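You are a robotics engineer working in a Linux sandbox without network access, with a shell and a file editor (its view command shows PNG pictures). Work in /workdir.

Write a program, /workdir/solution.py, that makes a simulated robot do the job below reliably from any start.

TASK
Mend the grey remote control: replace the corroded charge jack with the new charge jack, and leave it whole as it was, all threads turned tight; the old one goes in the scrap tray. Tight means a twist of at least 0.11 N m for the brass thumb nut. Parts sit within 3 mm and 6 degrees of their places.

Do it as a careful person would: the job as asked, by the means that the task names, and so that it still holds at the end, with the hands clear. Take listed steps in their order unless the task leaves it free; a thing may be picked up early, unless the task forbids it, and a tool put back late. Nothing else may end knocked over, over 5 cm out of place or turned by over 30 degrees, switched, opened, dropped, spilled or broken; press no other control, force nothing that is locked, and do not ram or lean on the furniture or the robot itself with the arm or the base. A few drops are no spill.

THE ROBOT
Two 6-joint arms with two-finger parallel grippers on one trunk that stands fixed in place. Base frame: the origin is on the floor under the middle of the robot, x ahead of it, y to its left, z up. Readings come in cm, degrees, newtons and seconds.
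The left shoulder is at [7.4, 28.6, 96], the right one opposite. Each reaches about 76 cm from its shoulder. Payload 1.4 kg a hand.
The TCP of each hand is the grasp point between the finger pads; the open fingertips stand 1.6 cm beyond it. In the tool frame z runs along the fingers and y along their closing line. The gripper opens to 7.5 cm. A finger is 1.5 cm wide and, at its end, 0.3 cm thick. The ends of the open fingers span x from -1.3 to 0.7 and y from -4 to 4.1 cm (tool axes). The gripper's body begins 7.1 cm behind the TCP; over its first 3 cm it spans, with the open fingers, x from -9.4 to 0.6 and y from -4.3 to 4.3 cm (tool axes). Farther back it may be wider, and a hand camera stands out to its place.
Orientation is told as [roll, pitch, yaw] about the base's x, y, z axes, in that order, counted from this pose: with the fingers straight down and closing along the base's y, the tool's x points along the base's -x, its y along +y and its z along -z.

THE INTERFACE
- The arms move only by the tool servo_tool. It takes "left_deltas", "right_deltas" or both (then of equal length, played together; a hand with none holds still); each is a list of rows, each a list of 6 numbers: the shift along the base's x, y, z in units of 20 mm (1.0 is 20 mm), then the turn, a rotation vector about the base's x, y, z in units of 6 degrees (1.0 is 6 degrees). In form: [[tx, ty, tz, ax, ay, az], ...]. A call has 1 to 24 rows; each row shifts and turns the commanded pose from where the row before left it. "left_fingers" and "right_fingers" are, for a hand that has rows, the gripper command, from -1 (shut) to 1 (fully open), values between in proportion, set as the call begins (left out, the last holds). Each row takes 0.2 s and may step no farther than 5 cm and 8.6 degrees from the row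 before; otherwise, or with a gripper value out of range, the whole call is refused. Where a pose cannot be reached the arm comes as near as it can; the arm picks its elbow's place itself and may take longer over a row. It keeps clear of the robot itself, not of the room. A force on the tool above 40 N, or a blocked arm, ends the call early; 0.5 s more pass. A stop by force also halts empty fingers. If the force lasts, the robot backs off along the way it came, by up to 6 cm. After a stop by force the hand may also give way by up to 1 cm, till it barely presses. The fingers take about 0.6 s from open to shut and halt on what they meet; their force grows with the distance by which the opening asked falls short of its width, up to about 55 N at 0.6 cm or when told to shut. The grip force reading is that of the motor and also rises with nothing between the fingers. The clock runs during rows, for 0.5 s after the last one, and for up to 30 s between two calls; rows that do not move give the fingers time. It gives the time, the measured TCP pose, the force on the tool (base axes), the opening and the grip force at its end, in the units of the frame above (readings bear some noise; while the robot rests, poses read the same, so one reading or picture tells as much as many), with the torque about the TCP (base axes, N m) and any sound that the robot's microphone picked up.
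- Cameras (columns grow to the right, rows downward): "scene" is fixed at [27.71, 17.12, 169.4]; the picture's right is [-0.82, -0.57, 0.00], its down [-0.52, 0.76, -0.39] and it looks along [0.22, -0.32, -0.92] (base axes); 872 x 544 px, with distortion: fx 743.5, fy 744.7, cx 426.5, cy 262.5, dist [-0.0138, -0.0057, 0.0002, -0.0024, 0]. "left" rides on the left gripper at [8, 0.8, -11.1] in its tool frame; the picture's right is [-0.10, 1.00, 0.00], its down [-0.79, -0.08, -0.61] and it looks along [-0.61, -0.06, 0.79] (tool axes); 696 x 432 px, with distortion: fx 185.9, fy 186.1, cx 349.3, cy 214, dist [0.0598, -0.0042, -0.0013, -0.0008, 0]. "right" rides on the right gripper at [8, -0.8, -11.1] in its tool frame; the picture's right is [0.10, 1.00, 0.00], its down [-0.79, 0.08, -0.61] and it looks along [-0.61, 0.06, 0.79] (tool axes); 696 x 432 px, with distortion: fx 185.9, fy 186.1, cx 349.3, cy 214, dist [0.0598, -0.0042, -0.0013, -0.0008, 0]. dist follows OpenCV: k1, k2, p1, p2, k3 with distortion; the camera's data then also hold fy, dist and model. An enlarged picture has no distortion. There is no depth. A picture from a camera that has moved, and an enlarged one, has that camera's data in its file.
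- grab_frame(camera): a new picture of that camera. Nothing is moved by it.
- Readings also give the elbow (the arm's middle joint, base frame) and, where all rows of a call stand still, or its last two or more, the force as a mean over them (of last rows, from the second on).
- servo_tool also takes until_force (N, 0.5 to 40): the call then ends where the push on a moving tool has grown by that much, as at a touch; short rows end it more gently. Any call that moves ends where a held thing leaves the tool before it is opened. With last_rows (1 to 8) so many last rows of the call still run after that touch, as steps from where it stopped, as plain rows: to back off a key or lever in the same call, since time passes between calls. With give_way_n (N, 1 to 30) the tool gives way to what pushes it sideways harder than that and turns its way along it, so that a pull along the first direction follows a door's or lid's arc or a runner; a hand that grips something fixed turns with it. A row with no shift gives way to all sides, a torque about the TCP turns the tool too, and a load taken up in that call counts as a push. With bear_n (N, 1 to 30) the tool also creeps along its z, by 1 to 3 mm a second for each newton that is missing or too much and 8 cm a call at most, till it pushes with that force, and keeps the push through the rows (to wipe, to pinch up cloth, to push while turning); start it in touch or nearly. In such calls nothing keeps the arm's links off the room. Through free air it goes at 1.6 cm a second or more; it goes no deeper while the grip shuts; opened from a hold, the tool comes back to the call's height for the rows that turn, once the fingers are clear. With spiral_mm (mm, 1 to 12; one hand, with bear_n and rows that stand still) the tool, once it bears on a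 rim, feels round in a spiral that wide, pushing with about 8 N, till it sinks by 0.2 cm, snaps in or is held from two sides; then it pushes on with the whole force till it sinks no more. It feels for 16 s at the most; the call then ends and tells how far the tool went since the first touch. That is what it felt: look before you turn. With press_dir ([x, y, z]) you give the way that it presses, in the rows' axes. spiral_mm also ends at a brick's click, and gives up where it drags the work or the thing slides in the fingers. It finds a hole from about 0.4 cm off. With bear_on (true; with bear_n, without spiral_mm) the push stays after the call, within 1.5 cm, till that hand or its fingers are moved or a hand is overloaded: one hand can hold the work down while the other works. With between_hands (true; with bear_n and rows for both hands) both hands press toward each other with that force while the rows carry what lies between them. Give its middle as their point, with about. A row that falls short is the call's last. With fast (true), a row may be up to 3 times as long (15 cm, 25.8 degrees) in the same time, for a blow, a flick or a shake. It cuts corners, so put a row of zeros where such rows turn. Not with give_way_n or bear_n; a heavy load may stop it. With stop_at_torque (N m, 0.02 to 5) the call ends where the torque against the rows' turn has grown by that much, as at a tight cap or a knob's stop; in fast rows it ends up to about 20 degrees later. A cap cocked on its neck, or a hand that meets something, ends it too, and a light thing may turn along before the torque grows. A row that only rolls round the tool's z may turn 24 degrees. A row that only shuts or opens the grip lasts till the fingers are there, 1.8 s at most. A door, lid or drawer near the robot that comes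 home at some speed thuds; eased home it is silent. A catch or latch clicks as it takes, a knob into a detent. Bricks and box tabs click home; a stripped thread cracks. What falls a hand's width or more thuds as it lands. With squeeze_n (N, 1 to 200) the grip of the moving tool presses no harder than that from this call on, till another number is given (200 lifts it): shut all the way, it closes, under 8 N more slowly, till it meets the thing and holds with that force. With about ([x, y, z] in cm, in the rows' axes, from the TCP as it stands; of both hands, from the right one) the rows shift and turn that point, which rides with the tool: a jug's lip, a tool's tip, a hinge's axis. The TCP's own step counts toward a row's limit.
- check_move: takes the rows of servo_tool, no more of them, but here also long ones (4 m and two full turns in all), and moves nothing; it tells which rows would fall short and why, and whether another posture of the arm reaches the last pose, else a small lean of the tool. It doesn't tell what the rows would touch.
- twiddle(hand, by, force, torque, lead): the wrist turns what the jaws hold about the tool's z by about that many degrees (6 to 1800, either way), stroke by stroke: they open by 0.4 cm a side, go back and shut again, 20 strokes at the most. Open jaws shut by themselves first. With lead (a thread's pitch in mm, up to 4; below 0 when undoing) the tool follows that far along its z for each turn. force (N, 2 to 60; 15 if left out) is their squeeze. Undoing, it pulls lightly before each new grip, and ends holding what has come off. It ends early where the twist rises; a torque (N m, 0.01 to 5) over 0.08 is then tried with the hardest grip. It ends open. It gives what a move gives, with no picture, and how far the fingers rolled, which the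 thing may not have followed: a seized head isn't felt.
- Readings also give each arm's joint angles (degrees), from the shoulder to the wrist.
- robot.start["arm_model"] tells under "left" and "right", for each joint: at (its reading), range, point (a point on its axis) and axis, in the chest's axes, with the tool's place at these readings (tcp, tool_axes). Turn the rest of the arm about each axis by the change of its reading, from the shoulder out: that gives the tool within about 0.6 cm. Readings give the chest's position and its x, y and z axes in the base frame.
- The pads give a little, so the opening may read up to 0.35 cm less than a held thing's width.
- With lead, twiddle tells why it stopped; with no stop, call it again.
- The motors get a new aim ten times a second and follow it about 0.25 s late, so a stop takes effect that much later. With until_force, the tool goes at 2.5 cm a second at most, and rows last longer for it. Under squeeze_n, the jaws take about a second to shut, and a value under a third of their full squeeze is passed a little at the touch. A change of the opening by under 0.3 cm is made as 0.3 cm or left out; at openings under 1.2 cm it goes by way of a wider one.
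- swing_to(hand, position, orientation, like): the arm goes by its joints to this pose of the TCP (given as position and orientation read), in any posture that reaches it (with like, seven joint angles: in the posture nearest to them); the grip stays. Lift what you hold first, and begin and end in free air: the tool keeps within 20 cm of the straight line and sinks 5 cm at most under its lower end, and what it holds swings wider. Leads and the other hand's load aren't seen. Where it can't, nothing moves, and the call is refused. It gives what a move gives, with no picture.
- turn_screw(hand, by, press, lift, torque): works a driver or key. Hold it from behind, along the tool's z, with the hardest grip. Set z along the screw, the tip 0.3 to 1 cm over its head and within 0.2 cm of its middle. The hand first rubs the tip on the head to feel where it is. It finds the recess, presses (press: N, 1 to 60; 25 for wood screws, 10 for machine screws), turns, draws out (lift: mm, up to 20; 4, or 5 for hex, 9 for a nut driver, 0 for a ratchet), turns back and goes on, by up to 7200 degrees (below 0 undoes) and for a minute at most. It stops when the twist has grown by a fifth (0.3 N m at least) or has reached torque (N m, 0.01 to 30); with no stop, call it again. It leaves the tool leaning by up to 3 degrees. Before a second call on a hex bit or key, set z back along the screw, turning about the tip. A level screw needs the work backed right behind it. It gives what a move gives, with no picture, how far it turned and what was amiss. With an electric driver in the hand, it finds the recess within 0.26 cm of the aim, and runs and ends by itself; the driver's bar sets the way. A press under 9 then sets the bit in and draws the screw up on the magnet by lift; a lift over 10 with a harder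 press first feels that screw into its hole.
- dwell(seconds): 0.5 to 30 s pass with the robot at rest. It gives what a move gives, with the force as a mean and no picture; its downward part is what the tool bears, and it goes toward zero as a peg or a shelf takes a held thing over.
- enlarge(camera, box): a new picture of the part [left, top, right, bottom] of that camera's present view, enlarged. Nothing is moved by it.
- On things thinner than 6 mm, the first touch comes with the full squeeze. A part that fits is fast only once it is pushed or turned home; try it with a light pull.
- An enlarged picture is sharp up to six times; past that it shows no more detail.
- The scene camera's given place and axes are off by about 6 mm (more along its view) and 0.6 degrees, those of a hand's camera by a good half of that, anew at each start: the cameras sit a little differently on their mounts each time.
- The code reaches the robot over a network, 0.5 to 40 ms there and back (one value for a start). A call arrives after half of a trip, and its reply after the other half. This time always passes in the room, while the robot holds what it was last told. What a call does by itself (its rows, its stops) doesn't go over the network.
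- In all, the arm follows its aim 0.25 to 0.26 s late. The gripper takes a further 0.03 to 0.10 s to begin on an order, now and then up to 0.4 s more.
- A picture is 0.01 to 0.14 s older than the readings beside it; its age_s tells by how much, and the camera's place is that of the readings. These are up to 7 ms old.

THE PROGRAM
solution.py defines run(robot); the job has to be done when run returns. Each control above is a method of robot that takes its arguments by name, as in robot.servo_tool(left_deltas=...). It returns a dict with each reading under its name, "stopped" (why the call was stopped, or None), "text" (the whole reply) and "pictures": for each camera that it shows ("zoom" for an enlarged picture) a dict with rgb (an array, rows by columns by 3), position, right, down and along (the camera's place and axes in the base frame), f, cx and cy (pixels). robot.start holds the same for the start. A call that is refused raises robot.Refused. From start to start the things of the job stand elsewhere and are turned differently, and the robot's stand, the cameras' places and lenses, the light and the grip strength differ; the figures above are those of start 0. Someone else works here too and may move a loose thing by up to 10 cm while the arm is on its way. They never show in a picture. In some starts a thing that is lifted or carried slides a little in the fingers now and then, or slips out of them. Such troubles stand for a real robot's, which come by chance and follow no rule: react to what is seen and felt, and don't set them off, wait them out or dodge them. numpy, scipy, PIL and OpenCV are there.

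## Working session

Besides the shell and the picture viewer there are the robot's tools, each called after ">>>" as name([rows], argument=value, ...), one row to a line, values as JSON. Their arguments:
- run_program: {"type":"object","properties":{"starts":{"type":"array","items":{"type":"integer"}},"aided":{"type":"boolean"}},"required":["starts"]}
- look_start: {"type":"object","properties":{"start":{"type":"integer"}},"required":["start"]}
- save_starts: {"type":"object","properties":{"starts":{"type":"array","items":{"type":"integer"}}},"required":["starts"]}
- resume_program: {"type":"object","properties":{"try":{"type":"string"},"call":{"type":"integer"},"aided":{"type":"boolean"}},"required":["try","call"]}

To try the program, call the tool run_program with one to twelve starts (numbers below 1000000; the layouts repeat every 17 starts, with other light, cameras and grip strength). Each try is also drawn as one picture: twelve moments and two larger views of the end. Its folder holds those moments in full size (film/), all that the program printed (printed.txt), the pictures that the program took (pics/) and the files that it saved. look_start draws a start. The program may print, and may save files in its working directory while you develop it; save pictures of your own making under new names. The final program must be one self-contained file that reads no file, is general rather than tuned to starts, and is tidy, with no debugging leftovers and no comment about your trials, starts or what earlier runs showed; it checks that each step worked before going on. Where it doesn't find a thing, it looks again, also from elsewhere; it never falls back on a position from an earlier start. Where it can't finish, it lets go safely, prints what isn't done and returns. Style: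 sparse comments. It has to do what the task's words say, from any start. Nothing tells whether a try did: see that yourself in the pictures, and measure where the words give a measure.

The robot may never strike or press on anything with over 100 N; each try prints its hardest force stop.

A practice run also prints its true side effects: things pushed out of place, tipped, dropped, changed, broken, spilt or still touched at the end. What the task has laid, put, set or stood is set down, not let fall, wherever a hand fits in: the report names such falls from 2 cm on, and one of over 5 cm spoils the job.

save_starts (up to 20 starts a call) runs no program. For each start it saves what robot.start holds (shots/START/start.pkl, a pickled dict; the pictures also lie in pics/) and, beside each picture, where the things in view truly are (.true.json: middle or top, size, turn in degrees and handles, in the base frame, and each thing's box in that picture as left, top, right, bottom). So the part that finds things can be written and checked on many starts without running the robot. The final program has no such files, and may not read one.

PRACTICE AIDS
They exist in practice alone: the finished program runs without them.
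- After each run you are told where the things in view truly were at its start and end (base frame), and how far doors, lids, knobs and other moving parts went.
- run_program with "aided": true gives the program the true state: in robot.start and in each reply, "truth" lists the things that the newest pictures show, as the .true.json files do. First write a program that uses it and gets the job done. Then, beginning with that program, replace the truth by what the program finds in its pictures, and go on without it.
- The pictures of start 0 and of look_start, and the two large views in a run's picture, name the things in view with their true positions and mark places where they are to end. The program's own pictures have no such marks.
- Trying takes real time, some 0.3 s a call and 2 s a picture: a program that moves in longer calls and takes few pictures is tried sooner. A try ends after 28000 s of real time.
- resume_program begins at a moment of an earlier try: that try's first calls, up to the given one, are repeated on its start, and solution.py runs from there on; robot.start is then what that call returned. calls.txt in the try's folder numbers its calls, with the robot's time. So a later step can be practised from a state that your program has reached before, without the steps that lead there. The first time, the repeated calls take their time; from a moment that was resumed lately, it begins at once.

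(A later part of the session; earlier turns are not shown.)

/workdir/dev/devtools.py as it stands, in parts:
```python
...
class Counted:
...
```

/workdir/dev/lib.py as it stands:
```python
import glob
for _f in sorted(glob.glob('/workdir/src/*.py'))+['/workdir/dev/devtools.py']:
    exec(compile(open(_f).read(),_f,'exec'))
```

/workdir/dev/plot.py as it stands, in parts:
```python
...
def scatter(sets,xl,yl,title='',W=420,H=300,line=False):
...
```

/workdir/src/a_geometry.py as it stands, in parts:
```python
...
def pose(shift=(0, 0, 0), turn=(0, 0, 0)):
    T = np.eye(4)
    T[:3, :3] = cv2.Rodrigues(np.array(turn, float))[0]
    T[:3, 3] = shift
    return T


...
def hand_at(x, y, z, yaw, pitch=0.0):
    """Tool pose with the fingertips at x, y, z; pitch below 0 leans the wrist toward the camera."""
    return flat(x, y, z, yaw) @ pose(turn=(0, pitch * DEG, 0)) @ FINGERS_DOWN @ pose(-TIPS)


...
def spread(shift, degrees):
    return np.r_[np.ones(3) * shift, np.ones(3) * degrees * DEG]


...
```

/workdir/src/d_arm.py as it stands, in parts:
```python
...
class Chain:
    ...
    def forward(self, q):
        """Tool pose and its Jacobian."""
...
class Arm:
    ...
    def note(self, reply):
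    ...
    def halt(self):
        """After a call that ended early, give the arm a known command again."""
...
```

```bash
cd /workdir && cat dev/lagdata.py dev/plot.py; cat > dev/lag2.py <<'EOF'
import pickle,sys,glob,numpy as np
np.set_printoptions(precision=2,suppress=True,linewidth=200)
DEG=np.pi/180
def load(run):
    out=[]
    for p in sorted(glob.glob(f'/workdir/runs/{run}/data.pkl')):
        f=open(p,'rb')
        while True:
            try: out.append(pickle.load(f))
            except Exception: break
    return out
if __name__=='__main__':
  for run in sys.argv[1:]:
    D=load(run)
    for h in('right','left'):
        print(run,h)
        for j in range(6):
            row=[]
            for big in (1,0):
              for s in (1,-1):
                v=[]
                for d in D:
                    if d['h']!=h: continue
                    before,path,cmd,way,learn=d['a']
                    mv=(d['q'][j]-before[j])/DEG
                    if d['sq']>5: continue
                    if way[j]!=s: continue
                    if (len(path)>1)!=big: continue
                    if big and (path[-1][j]-path[max(-len(path),-5)][j])*s<0.6*DEG: continue
                    if not big and mv*s<0.08: continue
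                    v.append((cmd[j]-d['q'][j])/DEG)
                row.append('%5.2f±%.2f(%2d)'%(np.median(v),np.std(v),len(v)) if v else ' '*14)
            print('  j%d'%j,*row)
EOF
python dev/lag2.py 031_start0 031_start1 031_start5 "0[23][890]_start2"
```

```text
import pickle,numpy as np,sys
np.set_printoptions(precision=2,suppress=True,linewidth=220)
def load(p):
    out=[];f=open(p,'rb')
    while True:
        try: out.append(pickle.load(f))
        except EOFError: return out
if __name__=='__main__':
  for d in load(sys.argv[1]+'/data.pkl'):
    before,path,cmd,way,learn=d['a'][:5]
    last=np.degrees(path[-1]-([before]+list(path))[-2])
    e=np.degrees(cmd-d['q'])
    print(d['n'],d['h'][0],'e',e,'st',last,'Jz',d['J'][2].round(1),'w%.1f %d'%(d['w'],d['sq']))
import numpy as np, cv2
def scatter(sets,xl,yl,title='',W=420,H=300,line=False):
    im=np.full((H,W,3),255,np.uint8); f=lambda x,y:(int((x-xl[0])/(xl[1]-xl[0])*(W-1)),int((yl[1]-y)/(yl[1]-yl[0])*(H-1)))
    for x in np.arange(np.ceil(xl[0]/xl[2]),xl[1]/xl[2])*xl[2]: cv2.line(im,f(x,yl[0]),f(x,yl[1]),(220,)*3); cv2.putText(im,'%g'%x,f(x,yl[0]),0,.35,(0,0,0))
    for y in np.arange(np.ceil(yl[0]/yl[2]),yl[1]/yl[2])*yl[2]: cv2.line(im,f(xl[0],y),f(xl[1],y),(220,)*3); cv2.putText(im,'%g'%round(y,4),f(xl[0],y),0,.35,(0,0,0))
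    for (x,y),c in zip(sets,[(0,0,255),(255,0,0),(0,160,0),(0,0,0),(200,0,200),(0,150,200)]):
        p=[f(a,b) for a,b in zip(x,y)]
        for q in p: cv2.circle(im,q,2,c,-1)
        if line: cv2.polylines(im,[np.array(p)],False,c)
    cv2.putText(im,title,(50,15),0,.5,(0,0,0)); cv2.rectangle(im,(0,0),(W-1,H-1),(0,0,0)); return im
031_start0 right
  j0  0.69±0.00( 1) -0.56±0.00( 1)  0.55±0.00( 1)               
  j1  1.84±0.24(14) -1.67±0.37( 5)  2.12±0.26( 6) -2.11±0.17( 4)
  j2  0.78±0.32(13) -0.99±0.35(16)  0.61±0.00( 1)               
  j3  1.17±0.31(18) -1.71±0.38(13)  1.05±0.27( 7) -1.38±0.28(10)
  j4  1.02±0.04( 9) -1.17±0.00( 1)  1.06±0.14(10) -1.00±0.04( 3)
  j5  0.92±0.11(13) -0.86±0.00( 1)  0.98±0.09( 4) -0.82±0.08( 3)
031_start0 left
  j0                -0.71±0.09( 2)                              
  j1  1.51±0.00( 1) -1.52±0.00( 1)                              
  j2  1.35±0.23( 2) -1.05±0.00( 1)                              
  j3                -1.45±0.21( 3)                              
  j4  1.15±0.00( 1) -1.19±0.00( 1)                              
  j5                -0.71±0.11( 2)                              
031_start1 right
  j0  0.44±0.10( 6) -0.56±0.12( 9)                              
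  j1  1.10±0.33(43) -1.61±0.48(14)  1.21±0.33( 5) -1.69±0.25( 5)
  j2  0.32±0.30(22) -1.52±0.47(33)                              
  j3  2.08±0.25(37) -0.56±0.32(24)  1.95±0.22( 7) -1.21±0.21( 4)
  j4  0.96±0.04( 6) -1.04±0.11( 7)  0.97±0.10(11) -0.98±0.41( 4)
  j5  1.07±0.19(19) -1.38±0.20(20)  0.68±0.08( 2) -1.15±0.01( 2)
031_start1 left
  j0  0.48±0.11( 7) -1.22±0.26( 8)                              
  j1  1.12±0.21(17) -1.91±0.56( 9)  0.93±0.00( 1)               
  j2  1.14±0.31(14) -0.90±0.20(10)                              
  j3  1.05±0.27(11) -1.27±0.22(16)  0.64±0.00( 1) -1.29±0.05( 2)
  j4  1.05±0.17( 5) -1.44±0.10( 5)  1.33±0.05( 2) -1.47±0.04( 2)
  j5  0.57±0.35( 9) -1.15±0.19( 6)                -0.63±0.00( 1)
031_start5 right
  j0  0.62±0.02( 3) -0.70±0.20( 5)                -0.83±0.00( 1)
  j1  1.57±0.24(39) -1.76±0.42( 8)  1.38±0.29(14) -2.16±0.32( 9)
  j2  1.37±0.80(18) -1.09±0.53(35)  1.76±1.07( 2)               
  j3  1.24±0.41(39) -1.83±0.60(23)  0.36±0.56(12) -1.62±0.53(12)
  j4  1.04±0.07(14) -0.96±0.03( 3)  1.01±0.10(14) -1.07±0.11( 9)
  j5  0.92±0.19(17) -1.03±0.15(17)  0.60±0.23( 8) -0.89±0.13( 7)
031_start5 left
  j0                -0.71±0.07( 3)                              
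  j1  1.56±0.20( 7) -1.42±0.33( 3)  1.47±0.04( 2) -2.46±0.18( 6)
  j2  0.90±0.17( 9) -1.45±0.17( 4)                              
  j3  1.50±0.12( 4) -0.99±0.24(11)  1.28±0.10( 3) -0.63±0.31( 2)
  j4  1.31±0.00( 1) -1.13±0.00( 1)  1.42±0.03( 4) -1.23±0.04( 5)
  j5  0.93±0.00( 1) -1.10±0.09( 2)  0.97±0.00( 1) -0.98±0.11( 2)
0[23][890]_start2 right
  j0  0.58±0.15( 3) -0.73±0.00( 1)                -0.72±0.00( 1)
  j1  1.52±0.21(46) -1.66±0.35( 8)  1.58±0.11( 5) -1.73±0.13( 6)
  j2  0.41±0.34(21) -1.45±0.30(33)  0.36±0.00( 1)               
  j3  1.16±0.25(34) -0.48±0.29(28)  1.16±0.29(11) -0.70±0.26(16)
  j4  1.07±0.11( 3) -1.27±0.03( 2)  1.17±0.14(11) -1.07±0.14(10)
  j5  1.11±0.17(14) -1.35±0.17(14)  0.77±0.17( 7) -0.94±0.10( 6)
0[23][890]_start2 left
  j0  0.57±0.06( 4) -0.85±0.17( 8)                              
  j1  1.21±0.16(17) -2.24±0.46(10)                              
  j2  1.16±0.21(16) -0.60±0.50( 6)                              
  j3  1.06±0.29(11) -1.46±0.30(17)  1.23±0.01( 2) -1.44±0.59( 2)
  j4  0.97±0.04( 3) -1.19±0.07( 8)                -1.15±0.02( 2)
  j5  0.74±0.19( 6) -1.13±0.15( 8)                              
```

```bash
cd /workdir && cat > /tmp/l3.py <<'EOF'
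import sys; sys.path.insert(0,'/workdir/dev')
from lag2 import *; from plot import *
rows=[]
for run in sys.argv[1:]:
    D=[d for d in load(run) if d['h']=='right']; ims=[]
    for j in (1,2,3):
        sets=[]
        for held in (0,1):
          for s in (1,-1):
            x=[];y=[]
            for d in D:
                before,path,cmd,way,learn=d['a']; mv=(d['q'][j]-before[j])/DEG
                if way[j]!=s or (d['sq']>5)!=held: continue
                if len(path)>1 and (path[-1][j]-path[max(-len(path),-6)][j])*s<0.5*DEG: continue
                if len(path)==1 and mv*s<0.12: continue
                x.append(d['n']); y.append((cmd[j]-d['q'][j])/DEG)
            sets.append((x,y))
        ims.append(scatter(sets,(0,630,100),(-3.5,3.5,1),run+' j%d'%j,W=620,H=330))
    rows.append(np.hstack(ims))
cv2.imwrite('/tmp/k.png',np.vstack(rows))
EOF
python /tmp/l3.py 031_start0 031_start1 031_start5
```

```text
(no output)
```

View /tmp/k.png

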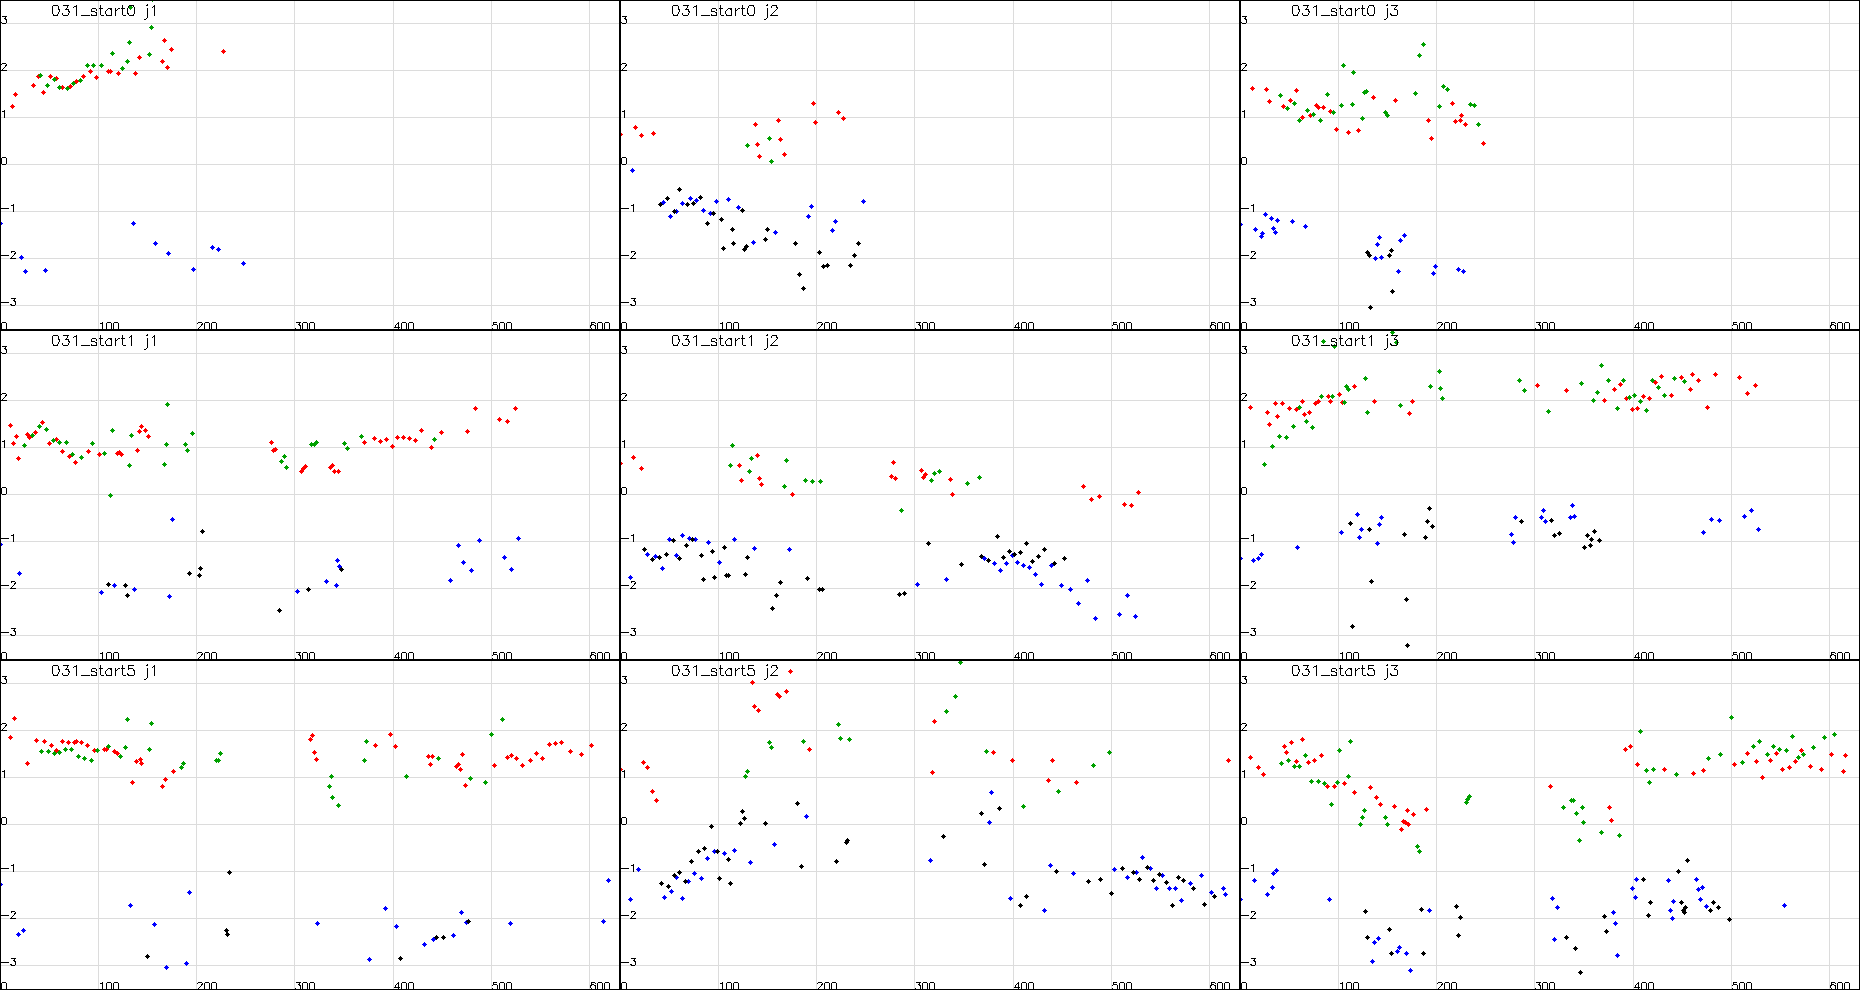

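```bash
cd /workdir && cat > solution.py <<'EOF'
import sys; sys.path.insert(0,'/workdir/dev')
from lib import *
def run(robot):
    robot=Counted(robot); R=Arm(robot,'right'); rng=np.random.default_rng(0)
    R.go(hand_at(42,-22,92,0,-11))
    def F(tag):
        r=R.note(robot.dwell(seconds=4)); print(tag,R.force,R.torque,R.read[:3,3],'cmd',R.command[:3,3])
    F('0'); R.halt(); F('halt'); F('again')
    def walk(calls,rows,quant=None,rot=0,amp=.1):
        p=np.zeros(6)
        for c in range(calls):
            out=[]
            for i in range(rows):
                t=np.r_[rng.uniform(-amp,amp,3),0,0,rng.uniform(-.05,.05)*rot]
                if quant: t=np.round(t/quant)*quant
                if c==calls-1 and i==rows-1: t*=0
                out.append((t-p).tolist()); p=t
            robot.servo_tool(right_deltas=out)
    for k in range(2): walk(40,1); F('40x1')
    for k in range(2): walk(40,1,.05); F('40x1 quant')
    for k in range(2): walk(5,24); F('5x24')
    R.halt(); F('halt')
    for k in range(3):
        for c in range(6):
            d=np.r_[rng.uniform(-1,1,2),rng.uniform(0,1),0,0,0]
            robot.servo_tool(right_deltas=[d.tolist()]*3+[(-d).tolist()]*3)
        F('big')
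    for k in range(3):
        for c in range(6):
            d=np.r_[rng.uniform(-1,1,2),rng.uniform(0,1),0,0,0]
            robot.servo_tool(right_deltas=[d.tolist()]*3); robot.servo_tool(right_deltas=[(-d).tolist()]*3)
        F('big2')
    r=robot.servo_tool(right_deltas=[[0.1,0,0,0,0,0]]); print(r['text']); print([k for k in r])
    print(robot.check_move(right_deltas=[[100,0,0,0,0,0]])['text'])
EOF
```

```text
(no output)
```

>>> run_program(starts=[5], aided=true)

```text
start 5: the program crashed; ended at 316 s after 245 calls; force stops 0; side effects: none; picture: runs/032_start5/film.png
truly, at the start (base frame, cm): yellow battery pack middle [46.9, -7.0, 81.5], turned -90.0 degrees; red pack clamp middle [46.9, -13.3, 82.4], turned -90.0 degrees; new charge jack middle [41.2, -3.4, 75.9], turned -146.0 degrees; brass thumb nut middle [46.9, -15.4, 83.2], turned -90.0 degrees; scrap tray top [54.9, 10.0, 75.6], turned -103.0 degrees; grey remote control middle [52.9, -11.2, 79.4], turned -90.0 degrees; repair board middle [52.5, -13.2, 76.2], turned -90.0 degrees; scrap tray middle [54.9, 10.0, 76.1], turned -103.0 degrees
truly, at the end (base frame, cm): yellow battery pack middle [46.9, -7.0, 81.5], turned -90.0 degrees; red pack clamp middle [46.9, -13.3, 82.4], turned -90.0 degrees; new charge jack middle [41.2, -3.4, 75.9], turned -146.0 degrees; brass thumb nut middle [46.9, -15.4, 83.2], turned -90.0 degrees; corroded charge jack middle [46.9, -3.1, 79.2], turned -90.0 degrees; scrap tray top [54.9, 10.0, 75.6], turned -103.0 degrees; grey remote control middle [52.9, -11.2, 79.4], turned -90.0 degrees; repair board middle [52.5, -13.2, 76.2], turned -90.0 degrees; scrap tray middle [54.9, 10.0, 76.1], turned -103.0 degrees
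.13  93.36]
big [-4.5 -1.7 -1.1] [-0.02  0.04  0.03] [ 40.44 -22.47  93.31] cmd [ 41.43 -22.13  93.36]
big [5.  0.1 1. ] [0.   0.1  0.05] [ 41.42 -22.31  92.73] cmd [ 41.43 -22.13  93.36]
big [2.6 0.1 2.3] [-0.01  0.07  0.05] [ 41.27 -22.36  93.7 ] cmd [ 41.43 -22.13  93.36]
big2 [5.3 0.  1.2] [-0.01  0.06  0.04] [ 41.27 -22.46  92.79] cmd [ 41.43 -22.13  93.36]
big2 [5.3 1.8 1.3] [-0.01  0.05 -0.06] [ 41.11 -21.74  92.71] cmd [ 41.43 -22.13  93.36]
big2 [-4.2 -1.1 -1.3] [0.06 0.08 0.02] [ 40.22 -22.51  93.51] cmd [ 41.43 -22.13  93.36]
clock: 315.9
left_position: [26.48, 7.44, 100.13]
left_orientation: [0.2, -0.9, -0.9]
left_ft_force: [-0.3, -0.2, 0.7]
left_wrist_torque: [0.0, -0.02, -0.02]
left_grip_width: 7.5
left_grip_force: 0.2
left_joint angles: [42.6, 13.8, 0.0, 84.1, 81.5, 90.7, 41.7]
left_elbow: [12.1, 24.39, 121.61]
right_position: [40.41, -22.48, 93.53]
right_orientation: [-0.2, -8.7, 0.6]
right_ft_force: [-5.2, -1.6, -1.8]
right_wrist_torque: [-0.01, 0.13, 0.06]
right_grip_width: 7.5
right_grip_force: 0.1
right_joint angles: [11.8, 19.7, 0.0, 90.7, 61.1, 91.9, 11.1]
right_elbow: [16.7, -27.81, 120.88]
right joints allow a turn about the tool's z of: [110.0, -130.0]
chest position: [0.01, -0.01, 96.0]
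chest axes: [[1.0, 0.0, 0.0], [0.0, 1.0, 0.0], [0.0, 0.0, 1.0]]
['stopped', 'text', 'clock', 'left_position', 'left_orientation', 'left_ft_force', 'left_wrist_torque', 'left_grip_width', 'left_grip_force', 'left_joint angles', 'left_elbow', 'right_position', 'right_orientation', 'right_ft_force', 'right_wrist_torque', 'right_grip_width', 'right_grip_force', 'right_joint angles', 'right_elbow', "right joints allow a turn about the tool's z of", 'chest position', 'chest axes', 'truth', 'pictures']
Traceback (most recent call last):
  File "solution.py", line 34, in run
    print(robot.check_move(right_deltas=[[100,0,0,0,0,0]])['text'])
          ~~~~~~~~~~~~~~~~^^^^^^^^^^^^^^^^^^^^^^^^^^^^^^^^
  File "/workdir/dev/devtools.py", line 12, in g
    s.n+=1; r=f(**kw); s.see(r); return r
              ~^^^^^^
Refused: 100 is not a number from -75 to 75
```

```bash
cd /workdir && head -17 runs/032_start5/printed.txt
```

```text
0 [ 1.  -0.1 -0.6] [-0.01  0.02  0.02] [ 41.45 -22.13  93.27] cmd [ 41.77 -21.98  93.76]
halt [ 0.6  0.7 -0.3] [-0.03  0.06  0.01] [ 41.44 -22.12  93.27] cmd [ 41.53 -22.11  93.46]
again [ 0.5  0.6 -0.2] [-0.03  0.01  0.01] [ 41.44 -22.12  93.27] cmd [ 41.53 -22.11  93.46]
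40x1 [1.7 0.3 1.4] [-0.04  0.    0.01] [ 41.44 -22.15  93.26] cmd [ 41.53 -22.11  93.46]
40x1 [2.1 0.8 0.6] [-0.01  0.01  0.03] [ 41.47 -22.2   93.28] cmd [ 41.53 -22.11  93.46]
40x1 quant [ 1.2  0.2 -0.5] [ 0.02 -0.02  0.01] [ 41.33 -22.17  93.19] cmd [ 41.53 -22.11  93.46]
40x1 quant [0.1 0.7 0.1] [-0.04  0.02  0.  ] [ 41.34 -22.14  93.16] cmd [ 41.53 -22.11  93.46]
5x24 [ 1.5  0.2 -0.3] [0.   0.04 0.  ] [ 41.32 -22.16  93.18] cmd [ 41.53 -22.11  93.46]
5x24 [ 0.3  1.1 -1.1] [-0.04 -0.02 -0.03] [ 41.35 -22.15  93.18] cmd [ 41.53 -22.11  93.46]
halt [ 0.2 -0.2 -0.4] [-0.02  0.01  0.05] [ 41.33 -22.11  93.18] cmd [ 41.43 -22.13  93.36]
big [-4.5 -1.7 -1.1] [-0.02  0.04  0.03] [ 40.44 -22.47  93.31] cmd [ 41.43 -22.13  93.36]
big [5.  0.1 1. ] [0.   0.1  0.05] [ 41.42 -22.31  92.73] cmd [ 41.43 -22.13  93.36]
big [2.6 0.1 2.3] [-0.01  0.07  0.05] [ 41.27 -22.36  93.7 ] cmd [ 41.43 -22.13  93.36]
big2 [5.3 0.  1.2] [-0.01  0.06  0.04] [ 41.27 -22.46  92.79] cmd [ 41.43 -22.13  93.36]
big2 [5.3 1.8 1.3] [-0.01  0.05 -0.06] [ 41.11 -21.74  92.71] cmd [ 41.43 -22.13  93.36]
big2 [-4.2 -1.1 -1.3] [0.06 0.08 0.02] [ 40.22 -22.51  93.51] cmd [ 41.43 -22.13  93.36]
clock: 315.9
```

```bash
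cd /workdir && cat > solution.py <<'EOF'
import sys; sys.path.insert(0,'/workdir/dev')
from lib import *
def run(robot):
    robot=Counted(robot); R=Arm(robot,'right'); rng=np.random.default_rng(0)
    home=hand_at(42,-22,92,0,-11); R.go(home)
    def F(tag):
        out=[]
        for i in range(4):
            r=R.note(robot.dwell(seconds=0.5)); T,J=R.chain.forward(R.q)
            out.append(gap(R.command,R.chain.forward(R.q-J.T@np.r_[R.force,100*R.torque]/R.STIFFNESS)[0])/spread(1,1))
        print(tag,np.mean(out,0),np.std(out,0)[:3])
    def H(): R.halt(); F('halt')
    F('0'); H()
    for k in range(3): robot.servo_tool(right_deltas=[[0]*6]*24); F('zeros')
    for k in range(3):
        for i in range(12): robot.servo_tool(right_deltas=[[0]*6])
        F('zero calls')
    H()
    for k in range(4): R.go(pose((4,0,0))@home); R.go(home); F('x')
    H()
    for k in range(4): R.go(pose((0,0,4))@home); R.go(home); F('z')
    H()
    for k in range(4): R.go(hand_at(42,-22,92,90,-11)); R.go(home); F('yaw')
    H()
    for k in range(4): robot.servo_tool(right_deltas=[[1,0,0,0,0,0]]*3+[[-1,0,0,0,0,0]]*3); F('raw x')
    H()
    for k in range(4): robot.servo_tool(right_deltas=[[0.04,0,0,0,0,0],[0.04,0,0,0,0,0],[-0.08,0,0,0,0,0]]*8); F('raw .04')
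    H()
    for k in range(4): robot.servo_tool(right_deltas=([[0.004,0,0,0,0,0]]*5+[[-0.02,0,0,0,0,0]])*4); F('raw .004')
EOF
```

```text
(no output)
```

>>> run_program(starts=[5], aided=true)

```text
start 5: the program ran to its end; ended at 325 s after 235 calls; force stops 0; side effects: none; picture: runs/033_start5/film.png
truly, at the start (base frame, cm): yellow battery pack middle [46.9, -7.0, 81.5], turned -90.0 degrees; red pack clamp middle [46.9, -13.3, 82.4], turned -90.0 degrees; new charge jack middle [41.2, -3.4, 75.9], turned -146.0 degrees; brass thumb nut middle [46.9, -15.4, 83.2], turned -90.0 degrees; scrap tray top [54.9, 10.0, 75.6], turned -103.0 degrees; grey remote control middle [52.9, -11.2, 79.4], turned -90.0 degrees; repair board middle [52.5, -13.2, 76.2], turned -90.0 degrees; scrap tray middle [54.9, 10.0, 76.1], turned -103.0 degrees
truly, at the end (base frame, cm): yellow battery pack middle [46.9, -7.0, 81.5], turned -90.0 degrees; red pack clamp middle [46.9, -13.3, 82.4], turned -90.0 degrees; new charge jack middle [41.2, -3.4, 75.9], turned -146.0 degrees; brass thumb nut middle [46.9, -15.4, 83.2], turned -90.0 degrees; corroded charge jack middle [46.9, -3.1, 79.2], turned -90.0 degrees; scrap tray top [54.9, 10.0, 75.6], turned -103.0 degrees; grey remote control middle [52.9, -11.2, 79.4], turned -90.0 degrees; repair board middle [52.5, -13.2, 76.2], turned -90.0 degrees; scrap tray middle [54.9, 10.0, 76.1], turned -103.0 degrees; repair leaflet middle [84.3, -11.3, 87.3], turned -79.0 degrees
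0 [-0.65 -0.21 -0.44 -0.37  1.87  0.12] [0.25 0.26 0.03]
halt [-0.67 -0.02 -0.32 -0.2   1.75  0.12] [0.22 0.25 0.06]
zeros [-0.48 -0.06 -0.27 -0.25  1.29 -0.02] [0.51 0.26 0.21]
zeros [-0.68 -0.09 -0.29 -0.35  1.74  0.04] [0.62 0.17 0.18]
zeros [-0.44 -0.09 -0.22 -0.29  1.15 -0.01] [0.23 0.18 0.09]
zero calls [-0.9  -0.21 -0.35 -0.61  2.31  0.07] [0.42 0.22 0.15]
zero calls [-0.76 -0.09 -0.28 -0.32  1.91  0.01] [0.48 0.17 0.08]
zero calls [-0.76 -0.07 -0.29 -0.31  1.93 -0.02] [0.28 0.09 0.1 ]
halt [ 0.02  0.15 -0.14  0.21  0.07 -0.04] [0.25 0.22 0.09]
x [-1.85 -0.47 -0.33 -1.33  4.76 -0.02] [0.5  0.17 0.04]
x [-1.76 -0.64 -0.42 -1.53  4.84 -0.11] [0.15 0.12 0.06]
x [-1.33 -0.42 -0.41 -1.15  3.5   0.16] [0.2  0.26 0.08]
x [-1.58 -0.42 -0.37 -1.17  4.35 -0.18] [0.24 0.22 0.12]
halt [-0.61  0.01 -0.16 -0.07  1.47  0.12] [0.15 0.27 0.08]
z [-0.71 -0.01 -0.2  -0.07  1.72 -0.15] [0.22 0.17 0.04]
z [-1.16 -0.26 -0.45 -0.86  3.18 -0.12] [0.23 0.14 0.09]
z [-0.71  0.09 -0.33  0.08  1.82 -0.05] [0.43 0.24 0.14]
z [-0.16  0.14 -0.13 -0.23  0.65  0.19] [0.27 0.11 0.13]
halt [-0.42  0.09 -0.22  0.17  1.14  0.03] [0.36 0.22 0.1 ]
yaw [-0.25 -0.02 -0.15 -0.2   0.72 -0.12] [0.3  0.29 0.09]
yaw [-0.1   0.22  0.03  0.29  0.11 -0.06] [0.2  0.35 0.06]
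yaw [-0.45  0.22 -0.05  0.4   0.94  0.06] [0.21 0.15 0.08]
yaw [ 1.53  0.52  0.42  1.08 -3.82 -0.24] [0.16 0.04 0.05]
halt [ 1.13  0.34  0.25  0.83 -2.77  0.08] [0.08 0.09 0.07]
raw x [-3.37 -0.93 -0.89 -1.73  9.86 -0.04] [0.18 0.1  0.08]
raw x [-3.67 -0.76 -0.9  -1.54 10.33  0.26] [0.3  0.3  0.06]
raw x [-2.98 -0.74 -0.69 -1.66  8.9   0.28] [0.16 0.17 0.06]
raw x [-2.88 -0.8  -0.87 -1.29  8.74 -0.05] [0.27 0.09 0.08]
halt [-1.52 -0.54 -0.43 -1.05  3.91 -0.07] [0.37 0.21 0.06]
raw .04 [-1.1  -0.39 -0.35 -0.77  2.85 -0.04] [0.24 0.18 0.06]
raw .04 [ 0.02  0.08 -0.11  0.13  0.12  0.  ] [0.37 0.17 0.13]
raw .04 [-0.76 -0.16 -0.23 -0.44  1.97 -0.01] [0.55 0.19 0.17]
raw .04 [ 0.1  -0.01 -0.08 -0.   -0.08 -0.18] [0.49 0.17 0.09]
halt [ 0.1   0.32 -0.06  0.67 -0.18  0.09] [0.25 0.31 0.11]
raw .004 [ 0.59  0.25 -0.06  0.55 -1.22  0.  ] [0.31 0.13 0.08]
raw .004 [ 0.08  0.18 -0.08  0.37 -0.09  0.05] [0.28 0.21 0.07]
raw .004 [ 1.06  0.18  0.04  0.44 -2.34 -0.22] [0.29 0.25 0.04]
raw .004 [ 1.57  0.29  0.32  0.74 -3.68 -0.07] [0.24 0.23 0.1 ]
```

```bash
cd /workdir && cat > solution.py <<'EOF'
import sys; sys.path.insert(0,'/workdir/dev')
from lib import *
def run(robot):
    robot=Counted(robot); R=Arm(robot,'right'); rng=np.random.default_rng(0)
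    home=hand_at(46,-18,92,0,-11); R.go(home); R.halt(); C=R.command.copy()
    def sync():
        a=Rotation.from_matrix((C@FINGERS_DOWN)[:3,:3]).as_euler('xyz',degrees=True)
        R.note(robot.swing_to(hand='right',position=C[:3,3].tolist(),orientation=a.tolist(),like=np.insert(R.q/DEG,2,0).tolist())); R.command=C.copy()
    def probe():
        d=np.array([.4,.4,.4,.3,.3,.3])
        R.note(robot.servo_tool(right_deltas=[(2*d).tolist()]*2+[(-d).tolist()]*3+[(-d/4).tolist()]*4+[[0]*6]*2))
        return gap(C,R.read)/spread(1,1)
    def test(tag,f,n=5):
        sync(); p0=probe(); out=[]
        for k in range(n): f(); out.append(probe()-p0)
        print(tag,p0); print(np.array(out).T)
    S=lambda rows,**k: robot.servo_tool(right_deltas=np.array(rows,float).tolist(),**k)
    test('none',lambda:0)
    def many():
        for i in range(2):
            d=rng.uniform(-.4,.4,(12,6))*(1,1,1,0,0,0); S(np.r_[d,-d[::-1]])
    test('random rows',many)
    def calls():
        d=rng.uniform(-.4,.4,(8,6))*(1,1,1,0,0,0); d-=d.mean(0)
        for r in d: S([r])
    test('random calls',calls)
    def yaw():
        S([[0,0,0,0,0,3]]*8+[[0]*6]*2,fast=True); S([[0,0,0,0,0,-2]]*12+[[0]*6]*2,fast=True)
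    test('fast yaw',yaw)
    def hop():
        S([[0,0,z,0,0,3] for z in (.1,.08,.05,.02,-.02,-.05,-.08,-.1)]+[[0]*6]*2,fast=True); S([[.003,.002,.004,0,0,-2]]*12+[[-.036,-.024,-.048,0,0,0],[0]*6],fast=True)
    test('fast hop',hop)
    def grip():
        for i in range(2): S([[0]*6],right_fingers=-.5,squeeze_n=30); S([[0]*6],right_fingers=0)
    test('grip',grip)
EOF
```

```text
(no output)
```

>>> run_program(starts=[5], aided=true)

```text
start 5: the program ran to its end; ended at 129 s after 134 calls; force stops 0; side effects: none; picture: runs/034_start5/film.png
truly, at the start (base frame, cm): yellow battery pack middle [46.9, -7.0, 81.5], turned -90.0 degrees; red pack clamp middle [46.9, -13.3, 82.4], turned -90.0 degrees; new charge jack middle [41.2, -3.4, 75.9], turned -146.0 degrees; brass thumb nut middle [46.9, -15.4, 83.2], turned -90.0 degrees; scrap tray top [54.9, 10.0, 75.6], turned -103.0 degrees; grey remote control middle [52.9, -11.2, 79.4], turned -90.0 degrees; repair board middle [52.5, -13.2, 76.2], turned -90.0 degrees; scrap tray middle [54.9, 10.0, 76.1], turned -103.0 degrees
truly, at the end (base frame, cm): yellow battery pack middle [46.9, -7.0, 81.5], turned -90.0 degrees; red pack clamp middle [46.9, -13.3, 82.4], turned -90.0 degrees; new charge jack middle [41.2, -3.4, 75.9], turned -146.0 degrees; brass thumb nut middle [46.9, -15.4, 83.2], turned -90.0 degrees; scrap tray top [54.9, 10.0, 75.6], turned -103.0 degrees; grey remote control middle [52.9, -11.2, 79.4], turned -90.0 degrees; repair board middle [52.5, -13.2, 76.2], turned -90.0 degrees; scrap tray middle [54.9, 10.0, 76.1], turned -103.0 degrees; repair leaflet middle [84.3, -11.3, 87.3], turned -79.0 degrees
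none [3.82 2.83 3.47 5.84 1.78 5.25]
[[-0.5  -0.52 -0.97 -0.97 -0.98]
 [ 0.04  0.04  0.08  0.09  0.15]
 [ 0.51  0.52 -0.06 -0.06 -0.03]
 [ 0.55  0.64  0.77  0.77  1.06]
 [ 0.86  0.97  2.6   2.6   2.71]
 [ 0.76  0.77  1.1   1.1   1.14]]
random rows [3.74 2.84 3.48 6.04 1.79 5.29]
[[-0.26  0.37  1.04  1.1   1.6 ]
 [-0.24  0.39  0.59  1.    1.11]
 [-0.74 -1.51 -1.96 -1.83 -2.9 ]
 [-0.01 -0.02  0.22  0.83  0.81]
 [ 2.45  2.27  1.48  1.01  1.6 ]
 [ 0.78  1.19  1.17  1.3   1.16]]
random calls [3.69 2.99 3.59 5.84 1.69 5.46]
[[-0.75 -0.52 -0.95 -1.07 -1.22]
 [-0.37 -0.22  0.05  0.17  0.02]
 [-0.37 -1.07 -0.93 -1.5   0.03]
 [ 0.17  0.23  0.42  0.96  2.1 ]
 [ 2.67  3.28  3.58  4.44  3.03]
 [ 1.01  1.09  1.    1.53  2.19]]
fast yaw [3.74 2.63 3.66 6.05 1.77 4.99]
[[   0.99    0.46    0.45    0.77    0.45]
 [   1.05    1.16    1.33    1.55    1.47]
 [   1.32   -0.34   -0.27    0.27   -0.16]
 [   6.43    3.26    3.68    5.12    4.42]
 [  -1.66    1.56    2.31    2.88    3.75]
 [-103.42 -105.31 -105.63 -105.74 -106.05]]
fast hop [3.82 2.59 3.63 6.05 1.76 4.69]
[[   1.02    0.28    0.21    0.36    0.62]
 [   1.09    1.07    1.03    1.03    1.29]
 [   1.46   -0.59   -0.52   -0.32    0.22]
 [   6.6     2.69    2.83    3.59    4.95]
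 [  -1.7     1.36    1.91    2.78    3.29]
 [-103.51 -105.44 -105.47 -105.87 -105.88]]
grip [3.88 2.63 3.44 5.95 1.95 4.66]
[[-0.78 -0.8  -0.8  -0.8  -1.  ]
 [ 0.    0.   -0.01 -0.01  0.13]
 [ 0.16  0.15  0.13  0.13 -0.09]
 [ 0.42  0.42  0.42  0.42  0.88]
 [ 1.77  1.67  1.77  1.77  2.6 ]
 [ 0.89  0.89  0.89  0.89  1.11]]
```

```bash
cd /workdir && sed -i 's/hand_at(46,-18,92,0,-11)/hand_at(33,-22,88,-40,-11)/' solution.py && sed -i 's/S=lambda rows,\*\*k: robot.servo_tool(right_deltas=np.array(rows,float).tolist(),\*\*k)/def S(rows,**k):\n        r=robot.servo_tool(right_deltas=np.array(rows,float).tolist(),**k); assert not r["stopped"] and "reach" not in r["text"],r["text"]/' solution.py
```

```text
(no output)
```

>>> run_program(starts=[5], aided=true)

```text
start 5: the program ran to its end; ended at 272 s after 134 calls; force stops 0; side effects: none; picture: runs/035_start5/film.png
truly, at the start (base frame, cm): yellow battery pack middle [46.9, -7.0, 81.5], turned -90.0 degrees; red pack clamp middle [46.9, -13.3, 82.4], turned -90.0 degrees; new charge jack middle [41.2, -3.4, 75.9], turned -146.0 degrees; brass thumb nut middle [46.9, -15.4, 83.2], turned -90.0 degrees; scrap tray top [54.9, 10.0, 75.6], turned -103.0 degrees; grey remote control middle [52.9, -11.2, 79.4], turned -90.0 degrees; repair board middle [52.5, -13.2, 76.2], turned -90.0 degrees; scrap tray middle [54.9, 10.0, 76.1], turned -103.0 degrees
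truly, at the end (base frame, cm): yellow battery pack middle [46.9, -7.0, 81.5], turned -90.0 degrees; red pack clamp middle [46.9, -13.3, 82.4], turned -90.0 degrees; new charge jack middle [41.2, -3.4, 75.9], turned -146.0 degrees; brass thumb nut middle [46.9, -15.4, 83.2], turned -90.0 degrees; scrap tray top [54.9, 10.0, 75.6], turned -103.0 degrees; grey remote control middle [52.9, -11.2, 79.4], turned -90.0 degrees; repair board middle [52.5, -13.2, 76.2], turned -90.0 degrees; scrap tray middle [54.9, 10.0, 76.1], turned -103.0 degrees
none [-0.24  0.13 -0.26  0.26  1.99  0.76]
[[-0.06  0.04  0.01 -0.1   0.03]
 [ 0.03  0.1   0.05  0.03  0.05]
 [ 0.09  0.03  0.14  0.07  0.14]
 [ 0.22  0.14  0.06  0.22  0.06]
 [-0.05  0.01  0.08 -0.05  0.08]
 [ 0.04  0.12  0.2   0.04  0.1 ]]
random rows [-0.2   0.26 -0.17  0.54  2.02  0.8 ]
[[ 0.   -0.03  0.   -0.14 -0.02]
 [-0.02 -0.29 -0.02 -0.03 -0.13]
 [-0.06 -0.04 -0.03 -0.03 -0.05]
 [-0.13 -0.01 -0.21 -0.22  0.  ]
 [-0.15  0.14 -0.09  0.05 -0.  ]
 [-0.1  -0.12  0.18  0.26 -0.1 ]]
random calls [-0.26  0.07 -0.15  0.28  1.85  0.58]
[[-0.02  0.01  0.03 -0.05  0.13]
 [ 0.14  0.14  0.17  0.26 -0.06]
 [ 0.    0.   -0.03  0.02 -0.05]
 [ 0.12  0.2   0.06  0.2   0.21]
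 [ 0.15  0.09  0.08  0.09  0.09]
 [ 0.3   0.32  0.2   0.42 -0.38]]
fast yaw [-0.17 -0.01 -0.11  0.42  1.87  0.3 ]
[[-0.07 -0.11 -0.04 -0.13 -0.12]
 [ 0.21  0.3   0.31  0.23  0.32]
 [-0.08 -0.06 -0.04 -0.08 -0.13]
 [-0.02 -0.09 -0.09  0.05 -0.09]
 [ 0.14  0.07  0.07  0.08  0.07]
 [ 0.68  0.58  0.78  0.6   0.88]]
fast hop [-0.26  0.28 -0.14  0.46  2.09  1.28]
[[-0.04  0.06  0.19  0.17  0.21]
 [-0.13 -0.16 -0.15 -0.16 -0.29]
 [-0.14 -0.08  0.03 -0.08  0.  ]
 [-0.27 -0.05  0.01 -0.05 -0.07]
 [-0.17 -0.22 -0.   -0.22  0.06]
 [-0.12 -0.08 -0.3  -0.08 -0.42]]
grip [-0.18  0.03 -0.2   0.28  1.85  0.28]
[[-0.04 -0.05 -0.04 -0.04 -0.07]
 [ 0.09  0.12  0.13  0.09  0.13]
 [ 0.04 -0.03  0.04  0.06  0.04]
 [ 0.26  0.12  0.19  0.06  0.18]
 [ 0.17  0.15  0.09  0.08  0.23]
 [ 0.52  0.3   0.62  0.4   0.5 ]]
```

```bash
cd /workdir && cat > /tmp/l4.py <<'EOF'
import sys; sys.path.insert(0,'/workdir/dev')
from lag2 import *; from plot import *
rows=[]
lag=np.array([[0.6, 1.6, 0.75, 1.4, 1.05, 0.95], [0.6, 2.0, 1.3, 1.3, 1.1, 0.95]])*DEG
for run in sys.argv[1:]:
    D=[d for d in load(run) if d['h']=='right']; ims=[]; X=[];Y=[]
    for d in D:
        before,path,cmd,way,learn=d['a']
        if len(path)==1 or d['sq']>5 or (way[1:4]==0).any(): continue
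        e=cmd-d['q']-((lag[0]-lag[1])/2+way*lag.mean(0))
        X.append(d['n']); Y.append(d['J']@e/np.r_[1,1,1,DEG,DEG,DEG])
    Y=np.array(Y)
    rows.append(np.hstack([scatter([(X,Y[:,i]) for i in range(3)],(0,630,100),(-1.5,1.5,.5),run+' xyz',W=900,H=300,line=True),scatter([(X,Y[:,i]) for i in range(3,6)],(0,630,100),(-3,3,1),run+' rot',W=900,H=300,line=True)]))
cv2.imwrite('/tmp/k.png',np.vstack(rows))
EOF
python /tmp/l4.py 031_start0 031_start1 031_start5 "0[23][890]_start2"
```

```text
(no output)
```

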